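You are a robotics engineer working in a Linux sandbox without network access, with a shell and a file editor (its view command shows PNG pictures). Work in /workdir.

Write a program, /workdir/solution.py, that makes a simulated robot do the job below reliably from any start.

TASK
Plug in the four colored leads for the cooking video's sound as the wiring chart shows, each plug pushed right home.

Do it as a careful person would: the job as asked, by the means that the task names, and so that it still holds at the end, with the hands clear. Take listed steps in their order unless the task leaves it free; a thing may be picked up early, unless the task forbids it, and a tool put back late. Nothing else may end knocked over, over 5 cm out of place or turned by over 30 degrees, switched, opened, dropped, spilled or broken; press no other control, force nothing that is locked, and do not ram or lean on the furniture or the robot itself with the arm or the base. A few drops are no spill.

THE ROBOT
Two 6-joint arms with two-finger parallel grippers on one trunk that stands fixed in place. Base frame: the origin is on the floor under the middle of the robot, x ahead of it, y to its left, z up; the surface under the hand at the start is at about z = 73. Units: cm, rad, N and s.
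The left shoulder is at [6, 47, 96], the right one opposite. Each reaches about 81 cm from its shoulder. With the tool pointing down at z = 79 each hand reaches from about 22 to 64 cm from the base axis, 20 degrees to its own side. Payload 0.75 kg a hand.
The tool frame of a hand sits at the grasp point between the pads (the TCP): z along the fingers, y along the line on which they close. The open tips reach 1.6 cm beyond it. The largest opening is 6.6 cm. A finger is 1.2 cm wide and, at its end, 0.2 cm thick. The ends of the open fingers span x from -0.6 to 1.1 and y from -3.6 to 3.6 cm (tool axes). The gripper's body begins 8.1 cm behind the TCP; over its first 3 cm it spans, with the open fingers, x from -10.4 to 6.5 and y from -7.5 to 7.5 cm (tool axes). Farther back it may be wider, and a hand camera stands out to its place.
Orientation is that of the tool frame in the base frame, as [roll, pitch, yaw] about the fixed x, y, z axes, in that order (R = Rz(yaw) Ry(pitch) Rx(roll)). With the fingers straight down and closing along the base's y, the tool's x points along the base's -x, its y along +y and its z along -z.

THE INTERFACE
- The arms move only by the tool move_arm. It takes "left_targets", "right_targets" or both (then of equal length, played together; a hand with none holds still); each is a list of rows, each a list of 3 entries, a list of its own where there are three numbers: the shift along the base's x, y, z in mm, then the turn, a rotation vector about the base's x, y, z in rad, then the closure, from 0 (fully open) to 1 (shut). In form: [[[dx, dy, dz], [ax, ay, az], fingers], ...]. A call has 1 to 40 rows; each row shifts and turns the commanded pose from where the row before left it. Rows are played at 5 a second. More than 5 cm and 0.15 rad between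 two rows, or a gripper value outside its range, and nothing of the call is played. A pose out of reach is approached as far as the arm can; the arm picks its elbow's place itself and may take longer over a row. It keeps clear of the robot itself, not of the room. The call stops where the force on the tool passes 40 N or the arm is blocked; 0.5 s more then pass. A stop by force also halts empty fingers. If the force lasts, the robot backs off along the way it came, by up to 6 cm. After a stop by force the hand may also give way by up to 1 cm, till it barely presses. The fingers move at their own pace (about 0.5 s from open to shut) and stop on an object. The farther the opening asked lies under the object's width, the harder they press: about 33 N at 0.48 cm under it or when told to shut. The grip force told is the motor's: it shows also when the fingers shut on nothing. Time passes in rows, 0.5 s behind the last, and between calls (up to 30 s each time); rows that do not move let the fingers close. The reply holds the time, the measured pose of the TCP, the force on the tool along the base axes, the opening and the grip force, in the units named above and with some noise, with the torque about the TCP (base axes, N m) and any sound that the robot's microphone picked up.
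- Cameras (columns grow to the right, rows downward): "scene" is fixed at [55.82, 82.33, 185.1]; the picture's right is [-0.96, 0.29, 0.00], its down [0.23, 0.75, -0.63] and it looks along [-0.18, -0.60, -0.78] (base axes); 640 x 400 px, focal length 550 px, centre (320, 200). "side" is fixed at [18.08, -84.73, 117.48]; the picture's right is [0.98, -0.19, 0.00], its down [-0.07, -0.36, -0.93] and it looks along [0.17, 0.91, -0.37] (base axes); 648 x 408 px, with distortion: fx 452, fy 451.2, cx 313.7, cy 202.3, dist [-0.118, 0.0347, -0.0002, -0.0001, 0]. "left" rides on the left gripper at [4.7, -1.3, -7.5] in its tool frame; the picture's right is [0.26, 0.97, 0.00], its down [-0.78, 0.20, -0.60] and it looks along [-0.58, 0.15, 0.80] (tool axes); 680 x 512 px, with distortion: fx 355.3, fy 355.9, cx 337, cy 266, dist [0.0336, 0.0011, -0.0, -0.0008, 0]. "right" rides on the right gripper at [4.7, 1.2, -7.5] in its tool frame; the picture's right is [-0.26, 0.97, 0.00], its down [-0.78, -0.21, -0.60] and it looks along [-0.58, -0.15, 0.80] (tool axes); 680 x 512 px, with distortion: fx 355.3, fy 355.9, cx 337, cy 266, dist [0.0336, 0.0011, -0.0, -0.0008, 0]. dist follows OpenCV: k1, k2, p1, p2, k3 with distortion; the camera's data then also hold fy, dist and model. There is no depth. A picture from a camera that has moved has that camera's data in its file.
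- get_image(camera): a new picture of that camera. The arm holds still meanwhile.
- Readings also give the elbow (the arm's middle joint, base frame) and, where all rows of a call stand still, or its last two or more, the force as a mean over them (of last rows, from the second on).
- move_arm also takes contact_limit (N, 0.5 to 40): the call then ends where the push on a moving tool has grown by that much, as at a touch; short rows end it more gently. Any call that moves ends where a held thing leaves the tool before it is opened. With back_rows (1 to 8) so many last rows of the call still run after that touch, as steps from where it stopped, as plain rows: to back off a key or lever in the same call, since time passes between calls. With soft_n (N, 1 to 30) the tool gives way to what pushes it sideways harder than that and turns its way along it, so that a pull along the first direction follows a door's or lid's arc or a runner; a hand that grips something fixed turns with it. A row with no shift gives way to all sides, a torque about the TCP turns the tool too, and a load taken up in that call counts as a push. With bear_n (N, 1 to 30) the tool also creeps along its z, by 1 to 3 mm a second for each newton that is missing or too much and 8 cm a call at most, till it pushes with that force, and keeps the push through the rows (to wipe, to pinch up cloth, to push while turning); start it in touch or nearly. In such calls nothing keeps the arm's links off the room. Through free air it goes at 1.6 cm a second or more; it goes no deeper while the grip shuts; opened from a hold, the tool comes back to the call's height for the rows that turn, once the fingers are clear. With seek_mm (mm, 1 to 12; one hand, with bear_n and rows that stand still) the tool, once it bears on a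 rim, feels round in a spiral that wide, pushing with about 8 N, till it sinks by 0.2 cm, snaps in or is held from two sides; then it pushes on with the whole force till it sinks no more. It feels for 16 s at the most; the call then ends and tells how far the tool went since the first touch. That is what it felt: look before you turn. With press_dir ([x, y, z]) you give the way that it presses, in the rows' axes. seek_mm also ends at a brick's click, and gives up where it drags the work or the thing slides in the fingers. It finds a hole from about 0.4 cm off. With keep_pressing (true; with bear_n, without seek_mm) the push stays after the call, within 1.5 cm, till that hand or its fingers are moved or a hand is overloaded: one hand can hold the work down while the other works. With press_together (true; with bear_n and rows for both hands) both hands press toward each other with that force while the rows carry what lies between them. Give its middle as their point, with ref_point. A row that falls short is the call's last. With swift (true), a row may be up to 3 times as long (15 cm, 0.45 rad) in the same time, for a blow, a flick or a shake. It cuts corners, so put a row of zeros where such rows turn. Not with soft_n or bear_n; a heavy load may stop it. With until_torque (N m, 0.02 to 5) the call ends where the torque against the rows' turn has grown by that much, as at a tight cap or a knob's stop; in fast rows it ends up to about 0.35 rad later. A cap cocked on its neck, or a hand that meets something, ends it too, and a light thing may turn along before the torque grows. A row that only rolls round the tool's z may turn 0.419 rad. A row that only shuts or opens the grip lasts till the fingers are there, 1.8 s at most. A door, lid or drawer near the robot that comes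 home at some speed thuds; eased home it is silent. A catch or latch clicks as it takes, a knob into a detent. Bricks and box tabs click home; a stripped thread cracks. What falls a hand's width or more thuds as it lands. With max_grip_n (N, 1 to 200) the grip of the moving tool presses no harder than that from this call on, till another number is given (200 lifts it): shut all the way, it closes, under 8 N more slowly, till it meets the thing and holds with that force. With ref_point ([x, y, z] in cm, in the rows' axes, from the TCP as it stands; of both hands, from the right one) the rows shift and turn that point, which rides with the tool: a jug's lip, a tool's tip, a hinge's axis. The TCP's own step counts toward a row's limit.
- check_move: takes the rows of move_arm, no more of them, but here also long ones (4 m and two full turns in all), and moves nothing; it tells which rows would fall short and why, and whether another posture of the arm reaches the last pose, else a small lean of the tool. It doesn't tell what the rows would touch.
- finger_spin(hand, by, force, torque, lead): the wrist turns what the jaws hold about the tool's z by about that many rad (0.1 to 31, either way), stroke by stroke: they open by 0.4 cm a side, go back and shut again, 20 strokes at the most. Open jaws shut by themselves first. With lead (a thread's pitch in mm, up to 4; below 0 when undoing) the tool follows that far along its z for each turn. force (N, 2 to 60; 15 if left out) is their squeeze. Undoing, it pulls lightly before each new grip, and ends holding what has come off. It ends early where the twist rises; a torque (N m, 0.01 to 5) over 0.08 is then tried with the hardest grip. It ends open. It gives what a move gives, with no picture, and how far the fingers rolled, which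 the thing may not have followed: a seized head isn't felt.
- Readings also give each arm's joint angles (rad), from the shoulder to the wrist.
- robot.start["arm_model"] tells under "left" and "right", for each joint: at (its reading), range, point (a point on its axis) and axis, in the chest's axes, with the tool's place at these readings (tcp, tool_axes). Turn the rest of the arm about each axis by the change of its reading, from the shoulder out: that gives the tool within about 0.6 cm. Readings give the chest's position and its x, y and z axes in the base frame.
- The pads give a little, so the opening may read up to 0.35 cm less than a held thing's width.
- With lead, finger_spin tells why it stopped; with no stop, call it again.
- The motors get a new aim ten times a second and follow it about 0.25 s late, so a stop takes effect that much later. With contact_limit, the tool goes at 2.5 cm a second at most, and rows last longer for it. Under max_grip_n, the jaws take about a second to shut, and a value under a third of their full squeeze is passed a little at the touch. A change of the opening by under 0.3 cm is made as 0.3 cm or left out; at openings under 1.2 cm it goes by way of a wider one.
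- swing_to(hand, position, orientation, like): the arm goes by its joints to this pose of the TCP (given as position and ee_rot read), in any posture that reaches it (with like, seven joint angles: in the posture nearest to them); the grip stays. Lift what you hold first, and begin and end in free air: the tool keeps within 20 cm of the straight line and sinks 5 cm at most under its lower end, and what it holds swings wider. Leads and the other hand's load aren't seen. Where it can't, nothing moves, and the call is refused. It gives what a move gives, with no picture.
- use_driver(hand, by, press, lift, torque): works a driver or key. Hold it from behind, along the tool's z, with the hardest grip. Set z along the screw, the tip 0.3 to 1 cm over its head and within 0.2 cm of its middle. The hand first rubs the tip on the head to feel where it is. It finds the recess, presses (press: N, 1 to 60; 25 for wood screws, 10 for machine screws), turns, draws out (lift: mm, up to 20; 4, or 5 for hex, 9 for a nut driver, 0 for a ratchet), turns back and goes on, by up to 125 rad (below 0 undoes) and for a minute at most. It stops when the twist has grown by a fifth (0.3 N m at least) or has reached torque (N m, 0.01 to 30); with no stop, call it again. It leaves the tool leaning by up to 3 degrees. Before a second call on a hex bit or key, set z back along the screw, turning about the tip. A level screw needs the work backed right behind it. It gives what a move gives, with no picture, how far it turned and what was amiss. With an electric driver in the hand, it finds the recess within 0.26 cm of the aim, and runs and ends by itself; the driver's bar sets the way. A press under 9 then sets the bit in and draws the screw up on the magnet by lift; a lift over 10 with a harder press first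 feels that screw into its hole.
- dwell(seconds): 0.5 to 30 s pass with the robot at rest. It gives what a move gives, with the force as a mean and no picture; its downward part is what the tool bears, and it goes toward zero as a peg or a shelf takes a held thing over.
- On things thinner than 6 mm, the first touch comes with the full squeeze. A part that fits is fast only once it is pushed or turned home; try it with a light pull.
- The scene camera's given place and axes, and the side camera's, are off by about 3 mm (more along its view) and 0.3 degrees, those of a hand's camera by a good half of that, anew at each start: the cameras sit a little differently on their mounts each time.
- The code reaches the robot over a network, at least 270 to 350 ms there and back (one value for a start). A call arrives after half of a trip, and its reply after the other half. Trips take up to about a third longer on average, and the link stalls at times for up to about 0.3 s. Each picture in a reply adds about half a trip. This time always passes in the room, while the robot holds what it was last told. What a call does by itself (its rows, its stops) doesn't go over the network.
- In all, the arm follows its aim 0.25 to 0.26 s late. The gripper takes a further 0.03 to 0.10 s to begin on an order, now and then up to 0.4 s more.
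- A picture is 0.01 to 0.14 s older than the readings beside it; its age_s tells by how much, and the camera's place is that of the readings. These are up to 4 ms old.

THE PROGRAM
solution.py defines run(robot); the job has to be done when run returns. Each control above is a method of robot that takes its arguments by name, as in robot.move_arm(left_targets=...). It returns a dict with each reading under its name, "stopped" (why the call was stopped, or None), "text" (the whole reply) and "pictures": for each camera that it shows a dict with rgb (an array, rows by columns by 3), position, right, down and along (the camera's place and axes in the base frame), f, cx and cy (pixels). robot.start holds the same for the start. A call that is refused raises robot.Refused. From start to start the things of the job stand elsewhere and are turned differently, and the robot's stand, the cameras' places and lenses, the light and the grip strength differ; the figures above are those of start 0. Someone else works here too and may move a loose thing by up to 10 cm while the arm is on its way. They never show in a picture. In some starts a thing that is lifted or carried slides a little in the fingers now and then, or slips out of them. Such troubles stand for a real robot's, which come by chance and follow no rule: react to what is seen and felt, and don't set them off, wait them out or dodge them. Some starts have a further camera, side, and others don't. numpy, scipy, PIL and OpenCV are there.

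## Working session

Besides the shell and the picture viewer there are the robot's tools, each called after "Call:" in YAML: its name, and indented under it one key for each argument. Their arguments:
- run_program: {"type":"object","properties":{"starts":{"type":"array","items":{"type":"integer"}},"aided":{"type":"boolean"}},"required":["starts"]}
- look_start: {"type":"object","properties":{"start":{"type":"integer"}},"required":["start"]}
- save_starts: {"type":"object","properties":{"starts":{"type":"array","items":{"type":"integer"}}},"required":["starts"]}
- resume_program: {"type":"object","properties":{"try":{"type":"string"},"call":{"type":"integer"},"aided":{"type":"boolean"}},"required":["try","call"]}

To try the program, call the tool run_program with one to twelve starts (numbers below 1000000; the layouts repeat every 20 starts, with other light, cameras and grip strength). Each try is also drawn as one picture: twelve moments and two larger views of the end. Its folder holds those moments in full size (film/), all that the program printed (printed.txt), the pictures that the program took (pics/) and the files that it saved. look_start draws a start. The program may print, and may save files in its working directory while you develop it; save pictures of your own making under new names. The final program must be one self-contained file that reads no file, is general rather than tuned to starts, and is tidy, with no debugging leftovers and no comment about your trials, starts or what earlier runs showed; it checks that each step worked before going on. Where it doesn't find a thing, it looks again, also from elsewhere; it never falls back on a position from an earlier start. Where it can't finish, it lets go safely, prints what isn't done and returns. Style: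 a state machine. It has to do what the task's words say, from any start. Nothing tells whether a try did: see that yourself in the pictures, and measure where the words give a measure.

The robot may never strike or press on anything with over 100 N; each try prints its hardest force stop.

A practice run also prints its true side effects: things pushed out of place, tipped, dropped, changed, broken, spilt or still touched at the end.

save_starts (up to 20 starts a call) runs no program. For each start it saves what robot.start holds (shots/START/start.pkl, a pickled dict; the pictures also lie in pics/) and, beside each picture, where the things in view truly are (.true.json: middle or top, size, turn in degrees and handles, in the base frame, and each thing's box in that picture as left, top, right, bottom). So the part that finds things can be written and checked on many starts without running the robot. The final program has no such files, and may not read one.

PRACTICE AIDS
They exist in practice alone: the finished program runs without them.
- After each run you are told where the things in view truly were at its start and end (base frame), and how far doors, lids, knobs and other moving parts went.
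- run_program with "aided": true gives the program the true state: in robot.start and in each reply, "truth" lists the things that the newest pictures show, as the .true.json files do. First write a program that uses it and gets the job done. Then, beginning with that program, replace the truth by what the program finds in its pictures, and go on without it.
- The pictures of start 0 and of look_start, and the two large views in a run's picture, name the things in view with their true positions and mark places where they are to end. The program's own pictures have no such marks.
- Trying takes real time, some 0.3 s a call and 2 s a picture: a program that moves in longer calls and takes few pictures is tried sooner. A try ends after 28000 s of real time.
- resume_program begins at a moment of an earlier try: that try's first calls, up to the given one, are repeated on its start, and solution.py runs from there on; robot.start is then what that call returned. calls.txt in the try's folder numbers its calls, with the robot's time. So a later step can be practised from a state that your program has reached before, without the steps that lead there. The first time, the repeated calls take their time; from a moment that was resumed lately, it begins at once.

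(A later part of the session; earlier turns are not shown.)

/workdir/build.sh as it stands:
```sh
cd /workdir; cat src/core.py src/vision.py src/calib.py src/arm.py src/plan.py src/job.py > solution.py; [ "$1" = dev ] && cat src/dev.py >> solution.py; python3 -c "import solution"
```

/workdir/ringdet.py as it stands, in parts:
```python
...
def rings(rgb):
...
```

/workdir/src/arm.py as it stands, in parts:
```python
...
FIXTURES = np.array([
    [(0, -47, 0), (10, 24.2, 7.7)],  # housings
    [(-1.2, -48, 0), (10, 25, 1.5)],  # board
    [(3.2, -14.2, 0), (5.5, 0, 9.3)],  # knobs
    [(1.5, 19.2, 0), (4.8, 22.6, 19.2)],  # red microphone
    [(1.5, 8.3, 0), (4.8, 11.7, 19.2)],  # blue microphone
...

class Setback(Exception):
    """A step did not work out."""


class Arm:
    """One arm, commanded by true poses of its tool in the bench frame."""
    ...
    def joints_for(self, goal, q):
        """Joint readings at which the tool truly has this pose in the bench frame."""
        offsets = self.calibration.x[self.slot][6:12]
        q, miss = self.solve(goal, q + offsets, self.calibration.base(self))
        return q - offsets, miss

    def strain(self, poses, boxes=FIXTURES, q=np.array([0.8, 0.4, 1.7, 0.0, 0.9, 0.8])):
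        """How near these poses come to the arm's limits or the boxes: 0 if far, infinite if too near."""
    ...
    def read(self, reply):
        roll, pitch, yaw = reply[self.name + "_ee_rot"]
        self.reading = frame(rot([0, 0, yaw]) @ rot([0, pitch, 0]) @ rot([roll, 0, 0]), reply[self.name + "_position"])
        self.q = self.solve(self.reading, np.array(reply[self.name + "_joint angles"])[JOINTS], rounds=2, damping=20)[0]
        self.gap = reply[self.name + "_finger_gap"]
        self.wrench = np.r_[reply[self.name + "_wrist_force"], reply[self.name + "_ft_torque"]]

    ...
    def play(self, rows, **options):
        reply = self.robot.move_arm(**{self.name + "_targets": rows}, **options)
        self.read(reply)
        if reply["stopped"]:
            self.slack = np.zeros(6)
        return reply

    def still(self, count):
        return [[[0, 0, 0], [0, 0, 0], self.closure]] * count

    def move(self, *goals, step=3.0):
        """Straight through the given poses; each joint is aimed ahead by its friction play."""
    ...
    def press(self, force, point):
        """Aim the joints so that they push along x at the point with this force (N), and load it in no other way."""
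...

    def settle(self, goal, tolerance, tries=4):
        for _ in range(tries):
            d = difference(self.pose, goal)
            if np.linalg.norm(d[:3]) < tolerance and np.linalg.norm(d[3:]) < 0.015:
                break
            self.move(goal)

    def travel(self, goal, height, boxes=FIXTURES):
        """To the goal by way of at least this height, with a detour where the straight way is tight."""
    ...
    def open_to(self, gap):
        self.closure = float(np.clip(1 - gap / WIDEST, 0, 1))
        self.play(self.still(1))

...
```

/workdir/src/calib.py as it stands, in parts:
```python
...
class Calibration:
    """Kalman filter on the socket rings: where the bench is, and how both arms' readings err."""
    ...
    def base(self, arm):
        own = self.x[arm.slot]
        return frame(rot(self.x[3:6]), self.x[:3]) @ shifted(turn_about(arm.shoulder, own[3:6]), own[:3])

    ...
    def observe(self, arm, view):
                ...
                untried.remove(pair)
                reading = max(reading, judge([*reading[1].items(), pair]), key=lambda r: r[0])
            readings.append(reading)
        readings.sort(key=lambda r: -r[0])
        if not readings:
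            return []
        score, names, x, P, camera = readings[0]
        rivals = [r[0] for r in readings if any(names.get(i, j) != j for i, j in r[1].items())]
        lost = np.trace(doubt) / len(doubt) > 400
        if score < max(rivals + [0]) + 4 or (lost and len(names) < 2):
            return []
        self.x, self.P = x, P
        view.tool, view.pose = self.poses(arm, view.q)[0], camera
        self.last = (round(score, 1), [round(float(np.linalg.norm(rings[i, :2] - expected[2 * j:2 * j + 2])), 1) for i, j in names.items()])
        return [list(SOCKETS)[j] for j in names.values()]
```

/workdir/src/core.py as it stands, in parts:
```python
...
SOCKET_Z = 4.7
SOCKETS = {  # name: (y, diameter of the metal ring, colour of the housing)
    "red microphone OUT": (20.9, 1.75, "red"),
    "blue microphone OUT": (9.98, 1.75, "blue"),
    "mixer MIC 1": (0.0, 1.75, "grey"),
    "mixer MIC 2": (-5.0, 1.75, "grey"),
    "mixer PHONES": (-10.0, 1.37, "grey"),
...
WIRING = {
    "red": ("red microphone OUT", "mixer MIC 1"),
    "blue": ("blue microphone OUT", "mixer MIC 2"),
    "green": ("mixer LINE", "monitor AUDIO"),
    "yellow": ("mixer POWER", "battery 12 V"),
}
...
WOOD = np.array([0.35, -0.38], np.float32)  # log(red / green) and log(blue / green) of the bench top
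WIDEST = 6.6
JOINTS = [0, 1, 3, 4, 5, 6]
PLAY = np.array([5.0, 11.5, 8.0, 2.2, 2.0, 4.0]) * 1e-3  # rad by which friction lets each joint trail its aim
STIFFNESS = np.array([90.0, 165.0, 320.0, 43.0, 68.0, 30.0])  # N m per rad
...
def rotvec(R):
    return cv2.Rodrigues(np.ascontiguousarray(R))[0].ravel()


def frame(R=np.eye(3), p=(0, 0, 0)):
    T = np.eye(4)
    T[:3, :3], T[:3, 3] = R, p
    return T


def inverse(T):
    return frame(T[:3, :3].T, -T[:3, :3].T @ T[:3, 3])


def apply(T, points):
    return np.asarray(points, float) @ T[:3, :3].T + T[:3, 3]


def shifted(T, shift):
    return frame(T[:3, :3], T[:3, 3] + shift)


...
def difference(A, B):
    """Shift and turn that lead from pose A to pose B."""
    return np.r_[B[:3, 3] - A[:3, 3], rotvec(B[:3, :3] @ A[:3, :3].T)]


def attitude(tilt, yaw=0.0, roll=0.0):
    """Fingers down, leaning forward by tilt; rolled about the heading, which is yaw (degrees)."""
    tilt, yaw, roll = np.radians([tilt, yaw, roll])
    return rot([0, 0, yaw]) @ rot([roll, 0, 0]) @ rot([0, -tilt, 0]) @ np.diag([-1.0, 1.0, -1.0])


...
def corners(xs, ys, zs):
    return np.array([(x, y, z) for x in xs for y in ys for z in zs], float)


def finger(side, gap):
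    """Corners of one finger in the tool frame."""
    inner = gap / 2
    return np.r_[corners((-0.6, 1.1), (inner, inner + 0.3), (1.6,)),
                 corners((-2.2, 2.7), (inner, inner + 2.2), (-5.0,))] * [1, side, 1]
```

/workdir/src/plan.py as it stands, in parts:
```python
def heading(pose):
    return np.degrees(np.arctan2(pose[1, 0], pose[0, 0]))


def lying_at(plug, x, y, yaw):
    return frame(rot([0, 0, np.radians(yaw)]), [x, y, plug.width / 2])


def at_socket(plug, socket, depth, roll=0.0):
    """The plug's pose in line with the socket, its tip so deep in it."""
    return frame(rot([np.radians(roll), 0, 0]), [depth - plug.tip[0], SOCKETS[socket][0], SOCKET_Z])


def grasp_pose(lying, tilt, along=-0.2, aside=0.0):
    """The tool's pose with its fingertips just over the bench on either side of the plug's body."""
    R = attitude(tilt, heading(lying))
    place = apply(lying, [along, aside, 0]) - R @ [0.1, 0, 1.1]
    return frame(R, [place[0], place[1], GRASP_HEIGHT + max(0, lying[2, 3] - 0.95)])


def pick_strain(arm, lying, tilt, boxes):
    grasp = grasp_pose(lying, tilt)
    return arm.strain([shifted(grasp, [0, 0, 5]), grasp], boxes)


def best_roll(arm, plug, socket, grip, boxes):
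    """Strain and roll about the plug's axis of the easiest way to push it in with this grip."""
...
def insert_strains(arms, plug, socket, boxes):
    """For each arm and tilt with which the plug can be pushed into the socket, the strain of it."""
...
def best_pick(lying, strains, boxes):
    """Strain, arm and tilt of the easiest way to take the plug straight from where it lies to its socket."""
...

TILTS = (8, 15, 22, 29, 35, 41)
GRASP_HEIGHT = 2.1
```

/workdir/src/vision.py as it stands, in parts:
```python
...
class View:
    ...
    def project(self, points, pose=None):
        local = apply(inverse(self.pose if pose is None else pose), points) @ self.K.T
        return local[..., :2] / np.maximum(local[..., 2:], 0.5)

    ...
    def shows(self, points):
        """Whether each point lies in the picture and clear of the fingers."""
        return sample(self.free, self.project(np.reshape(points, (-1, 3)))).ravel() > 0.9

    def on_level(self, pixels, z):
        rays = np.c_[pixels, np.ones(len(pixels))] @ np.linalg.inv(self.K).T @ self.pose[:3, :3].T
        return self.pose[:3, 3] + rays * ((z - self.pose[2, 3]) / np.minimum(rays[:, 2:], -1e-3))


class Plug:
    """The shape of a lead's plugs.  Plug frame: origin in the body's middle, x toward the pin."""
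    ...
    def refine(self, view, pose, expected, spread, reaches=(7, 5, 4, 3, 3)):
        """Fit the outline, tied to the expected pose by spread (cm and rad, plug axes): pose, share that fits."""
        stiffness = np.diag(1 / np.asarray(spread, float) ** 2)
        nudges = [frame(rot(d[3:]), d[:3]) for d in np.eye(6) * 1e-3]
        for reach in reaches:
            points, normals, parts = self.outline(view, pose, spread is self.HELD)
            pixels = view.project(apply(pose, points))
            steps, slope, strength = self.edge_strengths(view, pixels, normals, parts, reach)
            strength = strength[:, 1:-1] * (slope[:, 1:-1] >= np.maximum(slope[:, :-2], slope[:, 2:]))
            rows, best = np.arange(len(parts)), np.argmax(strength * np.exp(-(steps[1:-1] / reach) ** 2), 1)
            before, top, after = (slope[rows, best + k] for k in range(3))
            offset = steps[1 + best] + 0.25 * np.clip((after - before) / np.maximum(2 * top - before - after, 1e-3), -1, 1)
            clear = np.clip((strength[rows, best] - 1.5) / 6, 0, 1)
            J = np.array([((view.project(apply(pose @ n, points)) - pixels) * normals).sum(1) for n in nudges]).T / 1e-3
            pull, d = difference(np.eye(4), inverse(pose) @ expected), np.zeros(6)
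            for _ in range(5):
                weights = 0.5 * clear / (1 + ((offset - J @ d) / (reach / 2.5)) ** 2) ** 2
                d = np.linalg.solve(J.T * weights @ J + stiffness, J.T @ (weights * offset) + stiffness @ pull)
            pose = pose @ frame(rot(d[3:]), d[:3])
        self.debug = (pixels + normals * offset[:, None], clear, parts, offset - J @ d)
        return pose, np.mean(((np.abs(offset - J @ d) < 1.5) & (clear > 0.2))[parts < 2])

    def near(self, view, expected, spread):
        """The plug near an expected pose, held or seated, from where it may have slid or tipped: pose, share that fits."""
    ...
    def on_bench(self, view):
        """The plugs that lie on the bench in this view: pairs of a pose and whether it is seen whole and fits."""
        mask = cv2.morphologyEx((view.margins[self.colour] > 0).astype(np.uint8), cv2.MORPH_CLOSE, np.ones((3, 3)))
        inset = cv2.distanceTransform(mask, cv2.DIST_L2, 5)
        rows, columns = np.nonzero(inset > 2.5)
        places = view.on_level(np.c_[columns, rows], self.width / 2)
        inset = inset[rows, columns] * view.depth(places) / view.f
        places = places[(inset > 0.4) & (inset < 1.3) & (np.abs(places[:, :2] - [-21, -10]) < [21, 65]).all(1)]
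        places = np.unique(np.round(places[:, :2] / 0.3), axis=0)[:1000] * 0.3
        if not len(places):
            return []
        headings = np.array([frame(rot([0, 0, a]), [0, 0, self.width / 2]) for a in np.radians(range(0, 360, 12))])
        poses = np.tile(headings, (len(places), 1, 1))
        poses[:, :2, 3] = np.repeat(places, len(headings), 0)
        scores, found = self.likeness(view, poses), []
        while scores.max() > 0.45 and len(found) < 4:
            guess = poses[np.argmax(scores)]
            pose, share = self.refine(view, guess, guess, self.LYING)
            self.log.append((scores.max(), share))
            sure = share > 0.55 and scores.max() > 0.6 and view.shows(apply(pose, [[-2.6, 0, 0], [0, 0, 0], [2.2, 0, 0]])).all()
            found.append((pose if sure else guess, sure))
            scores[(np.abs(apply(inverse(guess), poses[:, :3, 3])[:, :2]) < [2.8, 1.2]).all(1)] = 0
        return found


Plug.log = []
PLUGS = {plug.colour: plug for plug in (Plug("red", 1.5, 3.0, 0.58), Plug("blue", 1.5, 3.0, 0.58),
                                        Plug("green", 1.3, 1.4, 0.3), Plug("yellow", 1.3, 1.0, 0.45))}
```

```bash
cd /workdir && python3 - <<'E'
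import re
def sub(f,a,b):
    s=open(f).read(); assert s.count(a)==1,(f,a,s.count(a)); open(f,'w').write(s.replace(a,b))
sub('src/vision.py','''        self.debug = (pixels + normals * offset[:, None], clear, parts, offset - J @ d)\n''','')
sub('src/vision.py','''            self.log.append((scores.max(), share))\n''','')
sub('src/vision.py','''Plug.log = []\n''','')
sub('src/calib.py','''        lost = np.trace(doubt) / len(doubt) > 400
        if score < max(rivals + [0]) + 4 or (lost and len(names) < 2):
''','''        lone_guess = len(names) == 1 and np.diag(doubt).reshape(-1, 2)[list(names.values())].mean() > 400
        if score < max(rivals + [0]) + 4 or lone_guess:
''')
sub('src/calib.py','''        self.last = (round(score, 1), [round(float(np.linalg.norm(rings[i, :2] - expected[2 * j:2 * j + 2])), 1) for i, j in names.items()])\n''','')
sub('src/arm.py','''    def settle(self''','''    def relax(self):
        for _ in range(4):
            self.press(0, np.zeros(3))
            if np.linalg.norm(self.wrench[:3]) < 5:
                break

    def bear(self, force, rows, **options):
        """Push along the bench's x with this force (N).  True if something snaps."""
        along = self.calibration.base(self)[0, :3]
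        return snapped(self.play(self.still(rows), bear_n=force, press_dir=list(along), **options))

    def settle(self''')
sub('src/arm.py','''class Setback(Exception):''','''def snapped(reply):
    return "snap" in str(reply.get("heard"))


class Setback(Exception):''')
sub('src/plan.py','''    return frame(R, [place[0], place[1], GRASP_HEIGHT + max(0, lying[2, 3] - 0.95)])''',
'''    return frame(R, [place[0], place[1], fingertip_drop(R) + 0.08 + max(0, lying[2, 3] - 0.95)])''')
sub('src/plan.py','''def grasp_pose(''','''def fingertip_drop(R):
    """How far the fingers reach below the tool's origin in this attitude."""
    return -np.min(np.r_[finger(1, 1.5), finger(-1, 1.5)] @ R[2])


def grasp_pose(''')
sub('src/plan.py','''

TILTS = (8, 15, 22, 29, 35, 41)
GRASP_HEIGHT = 2.1
''','')
sub('src/core.py','''WIDEST = 6.6
''','''WIDEST = 6.6
TILTS = (8, 15, 22, 29, 35, 41)  # degrees by which the fingers may lean toward the pin of the plug they hold
''')
E
cat > src/job.py <<'E'


class Job:
    """The state machine: each state is a method that does one step, checks it and gives the next state."""

    def __init__(self, robot):
        self.calibration = Calibration()
        self.arms = [Arm(robot, name, self.calibration) for name in ("left", "right")]
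        self.colour_of = {socket: colour for colour, sockets in WIRING.items() for socket in sockets}
        self.loose = {colour: [] for colour in WIRING}  # sightings of plugs on the bench: pose, whether it is sure
        self.seats = {}  # for each socket with a plug in it: the arm, grip and roll that put it there
        self.home = set()  # the sockets whose plug was seen to be right home
        self.setbacks = dict.fromkeys(self.colour_of, 0)
        self.surveys = self.entries = 0
        self.arm = self.socket = self.plug = self.lying = self.tilt = self.grip = self.roll = self.place = None
        self.holding = self.inspected = False

    def run(self):
        state = self.survey
        while state:
            try:
                state = state()
            except Setback as setback:
                print(f"{self.socket or 'Survey'}: {setback}")
                state = self.recover
        for socket, colour in self.colour_of.items():
            if socket not in self.home:
                print(f"Not done: the {colour} lead is not home in the {socket}.")

    # Shared steps

    @property
    def boxes(self):
        """What the hand has to keep clear of: the fixtures and the other seated plugs."""
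        rows = [SOCKETS[socket][0] for socket in self.seats if socket != self.socket]
        return np.concatenate([FIXTURES, np.reshape([[(-4, y - 0.75, 4), (0, y + 0.75, 5.4)] for y in rows], (-1, 2, 3))])

    @property
    def tip(self):
        """Where the held plug's tip is, from the mouth of its socket."""
        return apply(self.arm.pose @ self.grip, self.plug.tip) - [0, SOCKETS[self.socket][0], SOCKET_Z]

    def in_line(self, depth):
        """The tool's pose that has the held plug's tip so deep in its socket."""
        return at_socket(self.plug, self.socket, depth, self.roll) @ inverse(self.grip)

    def park(self, arm):
        place = self.calibration.x[:3] + [28, 36 * arm.side, 100]
        if np.linalg.norm(arm.pose[:3, 3] - place) > 6:
            arm.travel(frame(attitude(5), place), 14, self.boxes)

    def take_turn(self, arm):
        self.park(self.arms[arm is self.arms[0]])
        self.arm = arm

    def nearer_arms(self, y):
        return sorted(self.arms, key=lambda arm: abs(arm.shoulder[1] + self.calibration.x[1] - y))

    def look(self):
        """A picture from where the hand is; it updates where the loose plugs lie."""
        view = self.arm.look()
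        for colour, plug in PLUGS.items():
            found = [(pose, sure) for pose, sure in plug.on_bench(view) if not self.shows_seated(view, colour, pose)]
            for pose, sure in self.loose[colour]:
                here = [known for other, known in found if np.linalg.norm(other[:3, 3] - pose[:3, 3]) < 3.5]
                missing = view.shows(apply(pose, corners((-3, 3), (-2, 2), (0,)))).all() and view.depth(pose[:3, 3]) < 40
                if (sure and not any(here)) if here else not missing:
                    found = [(other, known) for other, known in found if np.linalg.norm(other[:3, 3] - pose[:3, 3]) >= 3.5]
                    found.append((pose, sure))
            self.loose[colour] = sorted(found, key=lambda sighting: not sighting[1])[:4]
        return view

    def shows_seated(self, view, colour, pose):
        """Whether what seems to lie at this pose is a plug in its socket, seen against the bench."""
        homes = [[x, SOCKETS[socket][0], SOCKET_Z] for socket in WIRING[colour] if socket in self.seats for x in (-1.5, -3)]
        return any(np.linalg.norm(view.on_level(view.project([home]), pose[2, 3]) - pose[:3, 3]) < 2 for home in homes)

    def look_from(self, arm, place, tilts):
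        """Look with the first of these tilts that the arm can take there; None if there is none."""
        for tilt in tilts:
            pose = frame(attitude(tilt), place)
            if arm.strain([pose], self.boxes) < 1.2:
                self.take_turn(arm)
                arm.closure = 0.0
                arm.travel(pose, 11, self.boxes)
                return self.look()
        return None

    def measure_grip(self, view):
        """Find the held plug in the view and keep its pose in the tool frame."""
        pose, share = self.plug.near(view, view.tool @ self.grip, Plug.HELD)
        if share > 0.55:
            self.grip = inverse(view.tool) @ pose
        return share > 0.55

    def short_of_home(self, view, socket):
        """How far the plug stands short of home in the socket (cm); None if it is not seen there."""
        plug = PLUGS[self.colour_of[socket]]
        home = at_socket(plug, socket, plug.pin, self.seats[socket][2])
        for expected in (home, shifted(home, [-0.5 * plug.pin, 0, 0])):
            pose, share = plug.near(view, expected, Plug.SEATED)
            off = home[:3, 3] - pose[:3, 3]
            if share > 0.5 and np.abs(off[1:]).max() < 0.5:
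                return off[0]
        return None

    def lay_down(self):
        pose = self.arm.pose
        self.arm.move(shifted(pose, [0, 0, fingertip_drop(pose[:3, :3]) + 0.3 - pose[2, 3]]), step=1.2)
        self.let_go()
        self.look()

    def let_go(self):
        arm = self.arm
        arm.open_to(self.plug.width + 1.1)
        self.holding = False
        arm.move(shifted(arm.pose, [-0.5, 0, 2]), shifted(arm.pose, [-3, 0, 5]), step=1.5)
        arm.open_to(WIDEST)

    # States

    def survey(self):
        """Find the sockets, and learn each arm's errors from views of them."""
        self.surveys += 1
        shift = (self.surveys - 1) * np.array([-1.0, 6.0 * (-1) ** self.surveys, 1.0])
        for arm, views in zip(self.arms, SURVEY):
            seen = 0
            for place, tilts in views:
                if seen or place[2] > 20:
                    view = self.look_from(arm, place + shift * (not seen), tilts)
                    seen += view is not None and len(view.sockets) > 1
            if seen < 3:
                self.calibration.__init__()
                raise Setback("the sockets were not found")
        return self.choose

    def choose(self):
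        """Take the sockets in the chart's order, and put off one that gives trouble."""
        waiting = [socket for socket in self.colour_of if socket not in self.home and self.setbacks[socket] < 9]
        if not waiting:
            return self.inspect
        self.socket = min(waiting, key=lambda socket: self.setbacks[socket] // 3)
        self.plug = PLUGS[self.colour_of[self.socket]]
        return self.revisit if self.socket in self.seats else self.find

    def find(self):
        """Pick the plug for the socket; look over the bench, at likely places first, if one is missing."""
        colour = self.plug.colour
        free = [socket for socket in WIRING[colour] if socket not in self.seats]
        row = sorted(range(32, -57, -14), key=lambda y: abs(y - SOCKETS[self.socket][0]))
        for x, y in [pose[:2, 3] for pose, sure in self.loose[colour] if not sure] + [(x, y) for y in row for x in (-9, -22)]:
            if sum(sure for _, sure in self.loose[colour]) >= len(free):
                break
            for arm in self.nearer_arms(y):
                if self.look_from(arm, [min(x - 2, -11), y, 19], (4, -6, 14)):
                    break
        poses = sorted([pose for pose, sure in self.loose[colour] if sure][:len(free)], key=lambda pose: -pose[1, 3])
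        if not poses:
            raise Setback(f"no loose {colour} plug is in sight")
        self.lying = poses[min(free.index(self.socket), len(poses) - 1)]
        return self.plan

    def plan(self):
        """Choose the arm and its tilt, and a place to lay the plug first if it lies awkwardly."""
        strains = insert_strains(self.arms, self.plug, self.socket, self.boxes)
        strain, arm, self.tilt = best_pick(self.lying, strains, self.boxes)
        self.place = None
        if strain > 2:
            ways = []
            for y in np.linspace(self.lying[1, 3], SOCKETS[self.socket][0], 3):
                for x, aside, yaw in [(x, aside, yaw) for x in (-10, -14) for aside in (0, -5, 5) for yaw in (0, 25, -25)]:
                    place = lying_at(self.plug, x, y + aside, yaw)
                    ways.append((best_pick(place, strains, self.boxes)[0], place))
            moves = {(arm, tilt): pick_strain(arm, self.lying, tilt, self.boxes) for arm in self.arms for tilt in (0, 8, 15, 22, 29, -10)}
            for onward, place in sorted(ways, key=lambda way: way[0]):
                first, mover, tilt = best_pick(place, moves, self.boxes)
                if first < np.inf and onward + 1 < strain:
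                    arm, self.tilt, self.place = mover, tilt, place
                    break
        if arm is None:
            raise Setback("the plug lies out of reach")
        self.take_turn(arm)
        return self.approach

    def approach(self):
        """Hover over the plug and see where exactly it lies now."""
        arm = self.arm
        arm.closure = 0.25
        for attempt in range(4):
            hover = shifted(grasp_pose(self.lying, self.tilt, along=-1.2), [0, 0, 4])
            if attempt:
                arm.move(hover)
            else:
                arm.travel(hover, 9, self.boxes)
            self.look()
            moves = [(np.linalg.norm(pose[:3, 3] - self.lying[:3, 3]), pose) for pose, sure in self.loose[self.plug.colour] if sure]
            moved, pose = min(moves, key=lambda move: move[0], default=(np.inf, None))
            if moved > 3.5:
                raise Setback("the plug is not where it was")
            turned, self.lying = abs(difference(pose, self.lying)[5]), pose
            if moved < 1.0 and turned < 0.15:
                return self.grasp
            if pick_strain(arm, pose, self.tilt, self.boxes) > 2.5:
                return self.plan
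        raise Setback("the plug does not lie still")

    def grasp(self):
        arm, plug = self.arm, self.plug
        self.inspected = False
        goal = grasp_pose(self.lying, self.tilt, aside=-arm.centre)
        arm.closure = 1 - (plug.width + 1.4) / WIDEST
        for height in (2.6, 1.8, 0.9, 0.3, 0.0):
            arm.move(shifted(goal, [0, 0, height]), step=1.2)
        self.grip = inverse(arm.pose) @ self.lying
        arm.open_to(0)
        self.holding = arm.gap > 0.3
        if abs(arm.gap - plug.width + 0.1) > 0.2:
            raise Setback(f"the fingers closed to {arm.gap} cm, not on the plug alone")
        self.grip = frame(attitude(self.tilt).T, self.grip[:3, 3] * [1, 0, 1] + [0, arm.centre, 0])
        self.loose[plug.colour] = [sighting for sighting in self.loose[plug.colour] if sighting[0] is not self.lying]
        arm.move(shifted(arm.pose, [0, 0, 2]), step=1.0)
        if not self.measure_grip(arm.look()):
            raise Setback("the plug is not seen between the fingers")
        arm.centre = self.grip[1, 3]
        return self.carry if self.place is None else self.shift

    def shift(self):
        """Lay the plug where it can be taken in a way that suits its socket."""
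        self.arm.travel(shifted(self.place, [0, 0, 1.5]) @ inverse(self.grip), 6, self.boxes)
        self.lay_down()
        self.setbacks[self.socket] += 1
        return self.choose

    def facing(self, aside=0.0, lower=0.0):
        """The tool's pose from which both the held plug and its socket's ring can be seen."""
        offset = [0, -(0.65 + 0.18 * self.plug.pin + aside) * self.arm.side, -0.6 - lower]
        return at_socket(self.plug, self.socket, -2.5, self.roll) @ frame(p=offset) @ inverse(self.grip)

    def carry(self):
        strain, self.roll = best_roll(self.arm, self.plug, self.socket, self.grip, self.boxes)
        if strain == np.inf:
            raise Setback("the plug sits askew in the fingers")
        self.arm.travel(self.facing(), 9, self.boxes)
        self.entries = 0
        return self.align

    def align(self):
        """Measure ring and plug in one picture, and bring the tip before the hole."""
        arm = self.arm
        for aside, lower in ((0.0, 0.0), (-0.4, 0.6), (0.4, 0.3), (-0.7, 1.1)):
            arm.settle(self.facing(aside, lower), 0.2, 2)
            view = arm.look()
            held = self.measure_grip(view)
            if held and self.socket in view.sockets:
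                break
        if not held:
            raise Setback("the plug is not seen between the fingers")
        if arm.strain([self.in_line(self.plug.pin)], self.boxes, arm.q) == np.inf:
            raise Setback("the plug sits askew in the fingers")
        for _ in range(3):
            for depth in (-2.2, -1.6, -1.1, -0.65, -0.25):
                arm.move(self.in_line(depth), step=1.0)
            if np.linalg.norm(self.tip[1:]) < 0.14:
                break
        return self.enter

    def enter(self):
        """Feel for the hole; back off and aim anew if the tip does not go in."""
        arm = self.arm
        self.entries += 1
        arm.bear(15, 5, seek_mm=3 + 2 * self.entries)
        arm.relax()
        if self.tip[0] > 0.25:
            return self.push
        arm.move(shifted(arm.pose, [-2, 0, 0]), step=1.0)
        if self.entries < 3:
            return self.align
        raise Setback("the plug does not go into the socket")

    def push(self):
        """Push harder and harder, giving way to side loads, till the plug snaps home."""
        arm = self.arm
        for force in (18, 24, 30, 30):
            if arm.bear(force, 14, soft_n=2) or self.tip[0] > self.plug.pin + 0.3:
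                break
        arm.relax()
        return self.release

    def release(self):
        self.seats[self.socket] = (self.arm, self.grip, self.roll)
        self.let_go()
        return self.verify

    def revisit(self):
        """Go back to a plug that is in its socket."""
        arm, self.grip, self.roll = self.seats[self.socket]
        self.take_turn(arm)
        arm.closure = 0.0
        arm.travel(shifted(self.in_line(self.plug.pin), [-3, 0, 5]), 12, self.boxes)
        return self.verify

    def verify(self):
        """See whether the plug is right home."""
        arm = self.arm
        for step in ([0, 0, 0], [-2, 1.5, 1], [-1, -3, 2]):
            arm.settle(shifted(arm.pose, step), 0.5, 1)
            short = self.short_of_home(self.look(), self.socket)
            if short is not None:
                break
        if short is None:
            del self.seats[self.socket]
            raise Setback("the plug is not seen in the socket")
        if short < 0.2:
            self.home.add(self.socket)
            return self.choose
        self.setbacks[self.socket] += 1
        self.short = short
        return self.regrip if self.setbacks[self.socket] % 3 else self.choose

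    def regrip(self):
        """Take hold again of a plug that stands short of home."""
        arm = self.arm
        self.inspected = False
        goal = self.in_line(self.plug.pin - self.short - 0.3)
        arm.closure = 1 - (self.plug.width + 1.4) / WIDEST
        for height in (3.5, 2.4, 1.2, 0.4, 0.0):
            arm.move(shifted(goal, [0, 0, height]), step=1.2)
        self.grip = inverse(arm.pose) @ at_socket(self.plug, self.socket, self.plug.pin - self.short, self.roll)
        arm.open_to(0)
        self.holding = arm.gap > 0.3
        if not self.holding:
            raise Setback("the fingers missed the plug")
        return self.push

    def recover(self):
        """Leave what is held in its socket or on the bench, get clear and look again."""
        arm = self.arm
        if self.socket is None:
            return self.survey if self.surveys < 4 else self.finish
        self.setbacks[self.socket] += 1
        try:
            arm.relax()
            if self.holding and arm.gap > 0.3:
                if self.tip[0] > 0.6 and np.linalg.norm(self.tip[1:]) < 1:
                    return self.release
                if self.tip[0] > -6 and self.tip[2] > -2.2:
                    arm.move(shifted(arm.pose, [-6 - self.tip[0], 0, 0]), step=1.5)
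                self.lay_down()
            elif arm.pose[2, 3] < 9:
                self.let_go()
                self.look()
        except Setback:
            arm.open_to(self.plug.width + 1.1)
        self.holding = False
        return self.choose

    def inspect(self):
        """Once the last plug has been handled, look at every one again."""
        if self.inspected:
            return self.finish
        self.inspected = True
        for socket in self.home:
            self.setbacks[socket] = min(self.setbacks[socket], 2) if socket in self.seats else 0
        self.home.clear()
        return self.choose

    def finish(self):
        for arm in self.arms:
            try:
                self.park(arm)
            except Setback as setback:
                print(f"The {arm.name} hand is not parked: {setback}")
        return None


SURVEY = [
    [((-19, 14, 24), (28, 15)), ((-18, 24, 21), (3,)), ((-18, 4, 21), (3, 12)), ((-16, -6, 13), (25, 35)),
     ((-15, 6, 11), (30, 20)), ((-14, 17, 12), (20, 10))],
    [((-19, -34, 24), (28, 15)), ((-18, -44, 21), (3,)), ((-18, -24, 21), (3, 12)), ((-16, -16, 13), (25, 35)),
     ((-15, -28, 11), (30, 20)), ((-14, -40, 12), (20, 10))],
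]


def run(robot):
    Job(robot).run()
E
cat > src/dev.py <<'E'


import pickle, builtins
np.set_printoptions(suppress=True, linewidth=200, precision=2)
_n = [0]; _views = []; _moves = []; _log = open('log.txt', 'w'); _calls = [0]; _t = [0]
def L(*a):
    _log.write(f'[{_n[0]} c{_calls[0]} t{_t[0]:.0f}] ' + ' '.join(str(x) for x in a) + '\n'); _log.flush()
def print(*a):
    L('!!', *a); builtins.print(f'[{_n[0]}]', *[str(x)[:110] for x in a])
def wrap(cls, name):
    def deco(f):
        old = getattr(cls, name)
        def new(self, *a, **k): return f(old, self, *a, **k)
        new.__name__ = name
        setattr(cls, name, new)
    return deco
@wrap(Arm, 'look')
def _(old, self):
    v = old(self); _n[0] += 1; _calls[0] += 1
    _views.append((self.name, v.pose, v.tool, self.gap, None, v.sockets))
    pickle.dump(_views, open('views.pkl', 'wb'))
    return v
@wrap(Arm, 'play')
def _(old, self, rows, **k):
    r = old(self, rows, **k); _calls[0] += 1; _t[0] = r['time_s']; self.reply = r
    if r['stopped'] and 'sank' not in r['stopped']: L('   stop', r['stopped'][:100])
    if r.get('heard') and 'bear_n' not in k: L('   heard', r['heard'])
    return r
@wrap(Arm, 'move')
def _(old, self, *g, **k):
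    q0, s0 = self.q.copy(), self.slack.copy(); old(self, *g, **k)
    _moves.append((self.name, q0, s0, self.joints_for(g[-1], self.q)[0], self.q.copy(), self.slack.copy(), len(g), self.gap, self.wrench))
@wrap(Arm, 'bear')
def _(old, self, force, rows, **k):
    p0 = self.pose; before = J[0].tip; s = old(self, force, rows, **k)
    L('   bear', force, *k, 'from', before, 'short %.2f' % (J[0].plug.pin - J[0].tip[0]), 'turn', np.degrees(difference(p0, self.pose)[3:]).round(1), 'F', self.wrench[:3].round(), 'SNAP' if s else '', 'gap', self.gap)
    return s
J = []
@wrap(Job, 'run')
def _(old, self):
    J.append(self); old(self); pickle.dump(_moves, open('moves.pkl', 'wb')); L('end', self.setbacks.values())
@wrap(Job, 'measure_grip')
def _(old, self, view):
    ok = old(self, view)
    L('   grip', ok, self.grip[:3, 3], 'pitch %.1f' % np.degrees(rotvec(attitude(self.tilt) @ self.grip[:3, :3])[1]), 'share %.2f' % _share[0], 'ring', self.socket in view.sockets, 'gap', self.arm.gap)
    return ok
_share = [0]
@wrap(Plug, 'near')
def _(old, self, *a):
    r = old(self, *a); _share[0] = r[1]; return r
@wrap(Job, 'short_of_home')
def _(old, self, view, socket):
    s = old(self, view, socket); L('   short', socket, s if s is None else round(s, 2), 'share %.2f' % _share[0]); return s
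@wrap(Job, 'approach')
def _(old, self):
    L(self.socket, self.arm.name, 'tilt', self.tilt, 'at', self.lying[:3, 3].round(1), round(heading(self.lying)), '' if self.place is None else ('->', self.place[:2, 3], heading(self.place)))
    return old(self)
@wrap(Job, 'align')
def _(old, self):
    L('  align roll', self.roll); return old(self)
@wrap(Job, 'regrip')
def _(old, self):
    print('regrip', self.socket); return old(self)
E
sh build.sh dev && wc -l solution.py
```

```text
1176 solution.py
```

Call:
run_program:
  starts: [0,4]

```text
start 0: the program ran to its end; ended at 725 s after 387 calls; force stops 37, the hardest at 40 N; side effects: none; picture: runs/011_start0/film.png
truly, at the start (base frame, cm): red lead middle [24.9, 27.4, 73.1]; red plug middle [36.7, 32.1, 73.7], turned -86.0 degrees; red plug middle [37.2, 24.1, 73.7], turned -86.0 degrees; blue lead middle [29.2, 7.8, 73.4]; blue plug middle [42.0, 14.8, 73.7], turned -77.0 degrees; blue plug middle [40.4, 5.7, 73.8], turned -80.0 degrees; green lead middle [33.5, -5.4, 73.3]; green plug middle [45.5, -6.2, 73.6], turned -112.0 degrees; green plug middle [42.3, -13.5, 73.6], turned -113.0 degrees; yellow lead middle [27.8, -23.8, 73.2]; yellow plug middle [39.0, -27.6, 73.6], turned -128.0 degrees; yellow plug middle [34.1, -33.8, 73.6], turned -128.0 degrees; mixer line knob middle [57.0, 0.9, 81.4], turned to 0.0 degrees (shut 0.0, open 270.0); mixer phones knob middle [57.0, 4.9, 81.4], turned to 0.0 degrees (shut 0.0, open 270.0); second mixer knob middle [57.0, 8.8, 81.4], turned to 0.0 degrees (shut 0.0, open 270.0); first mixer knob middle [57.0, 12.8, 81.4], turned to 0.0 degrees (shut 0.0, open 270.0)
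truly, at the end (base frame, cm): red lead middle [40.7, 23.9, 74.8]; red plug middle [52.3, 35.0, 77.6], turned -90.0 degrees; red plug middle [52.3, 14.0, 77.6], turned -90.0 degrees; blue lead middle [40.3, 17.2, 74.8]; blue plug middle [52.3, 24.0, 77.6], turned -90.0 degrees; blue plug middle [52.3, 9.0, 77.6], turned -90.0 degrees; green lead middle [40.2, -8.1, 74.7]; green plug middle [51.0, -1.0, 77.5], turned -91.0 degrees; green plug middle [51.5, -15.3, 77.6], turned -90.0 degrees; yellow lead middle [40.7, -17.9, 75.2]; yellow plug middle [51.3, -6.0, 77.6], turned -90.0 degrees; yellow plug middle [51.3, -29.7, 77.6], turned -90.0 degrees; bean jar middle [30.6, -47.5, 78.2], turned -107.0 degrees; bean jar middle [30.6, -56.5, 78.2], turned -90.0 degrees; bean jar middle [30.6, -65.5, 78.2], turned -73.0 degrees; jar rack middle [48.3, -60.0, 79.2], turned -90.0 degrees
truly, parts that move: mixer line knob turns from 0 (shut) to 270 (open) degrees: 0 at the start, 0 to 0 on the way, 0 at the end; mixer phones knob turns from 0 (shut) to 270 (open) degrees: 0 at the start, 0 to 0 on the way, 0 at the end; second mixer knob turns from 0 (shut) to 270 (open) degrees: 0 at the start, 0 to 0 on the way, 0 at the end; first mixer knob turns from 0 (shut) to 270 (open) degrees: 0 at the start, 0 to 0 on the way, 0 at the end
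[34] regrip mixer LINE
[35] regrip mixer LINE
[50] regrip mixer LINE
[51] regrip mixer LINE
[53] regrip mixer LINE
[54] regrip mixer LINE
[54] mixer LINE: the fingers missed the plug
[62] Not done: the green lead is not home in the mixer LINE.

start 4: the program ran to its end; ended at 582 s after 304 calls; force stops 15, the hardest at 40 N; side effects: none; picture: runs/011_start4/film.png
truly, at the start (base frame, cm): red lead middle [28.2, 29.8, 73.3]; red plug middle [36.1, 39.7, 73.7], turned -57.0 degrees; red plug middle [40.4, 33.0, 73.7], turned -57.0 degrees; blue lead middle [28.4, 8.4, 73.3]; blue plug middle [38.5, 15.4, 73.7], turned -73.0 degrees; blue plug middle [41.2, 7.9, 73.7], turned -74.0 degrees; green lead middle [27.3, -10.8, 73.4]; green plug middle [37.7, -4.1, 73.6], turned -74.0 degrees; green plug middle [38.8, -11.8, 73.7], turned -82.0 degrees; yellow lead middle [29.0, -18.0, 73.3]; yellow plug middle [40.6, -15.7, 73.6], turned -98.0 degrees; yellow plug middle [39.5, -23.6, 73.6], turned -98.0 degrees; first mixer knob middle [52.0, 12.8, 81.4], turned to 0.0 degrees (shut 0.0, open 270.0); second mixer knob middle [52.0, 8.8, 81.4], turned to 0.0 degrees (shut 0.0, open 270.0); mixer line knob middle [52.0, 0.9, 81.4], turned to 0.0 degrees (shut 0.0, open 270.0); mixer phones knob middle [52.0, 4.9, 81.4], turned to 0.0 degrees (shut 0.0, open 270.0)
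truly, at the end (base frame, cm): red lead middle [35.7, 24.4, 74.7]; red plug middle [47.3, 35.0, 77.6], turned -90.0 degrees; red plug middle [47.3, 14.0, 77.6], turned -90.0 degrees; blue lead middle [35.3, 16.5, 74.7]; blue plug middle [47.3, 24.0, 77.6], turned -90.0 degrees; blue plug middle [47.3, 9.0, 77.6], turned -90.0 degrees; green lead middle [37.3, -5.2, 77.6]; green plug middle [46.5, -1.0, 77.6], turned -90.0 degrees; green plug middle [46.5, -15.3, 77.6], turned -91.0 degrees; yellow lead middle [35.9, -17.9, 74.7]; yellow plug middle [46.3, -6.0, 77.6], turned -90.0 degrees; yellow plug middle [46.3, -29.7, 77.6], turned -90.0 degrees; bean jar middle [25.6, -47.5, 78.2], turned -107.0 degrees; bean jar middle [25.6, -56.5, 78.2], turned -90.0 degrees; bean jar middle [25.6, -65.5, 78.2], turned -73.0 degrees; first mixer knob middle [52.0, 12.8, 81.4], turned to 0.0 degrees (shut 0.0, open 270.0)
truly, parts that move: first mixer knob turns from 0 (shut) to 270 (open) degrees: 0 at the start, 0 to 0 on the way, 0 at the end; second mixer knob turns from 0 (shut) to 270 (open) degrees: 0 at the start, 0 to 0 on the way, 0 at the end; mixer line knob turns from 0 (shut) to 270 (open) degrees: 0 at the start, 0 to 0 on the way, 0 at the end; mixer phones knob turns from 0 (shut) to 270 (open) degrees: 0 at the start, 0 to 0 on the way, 0 at the end
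```

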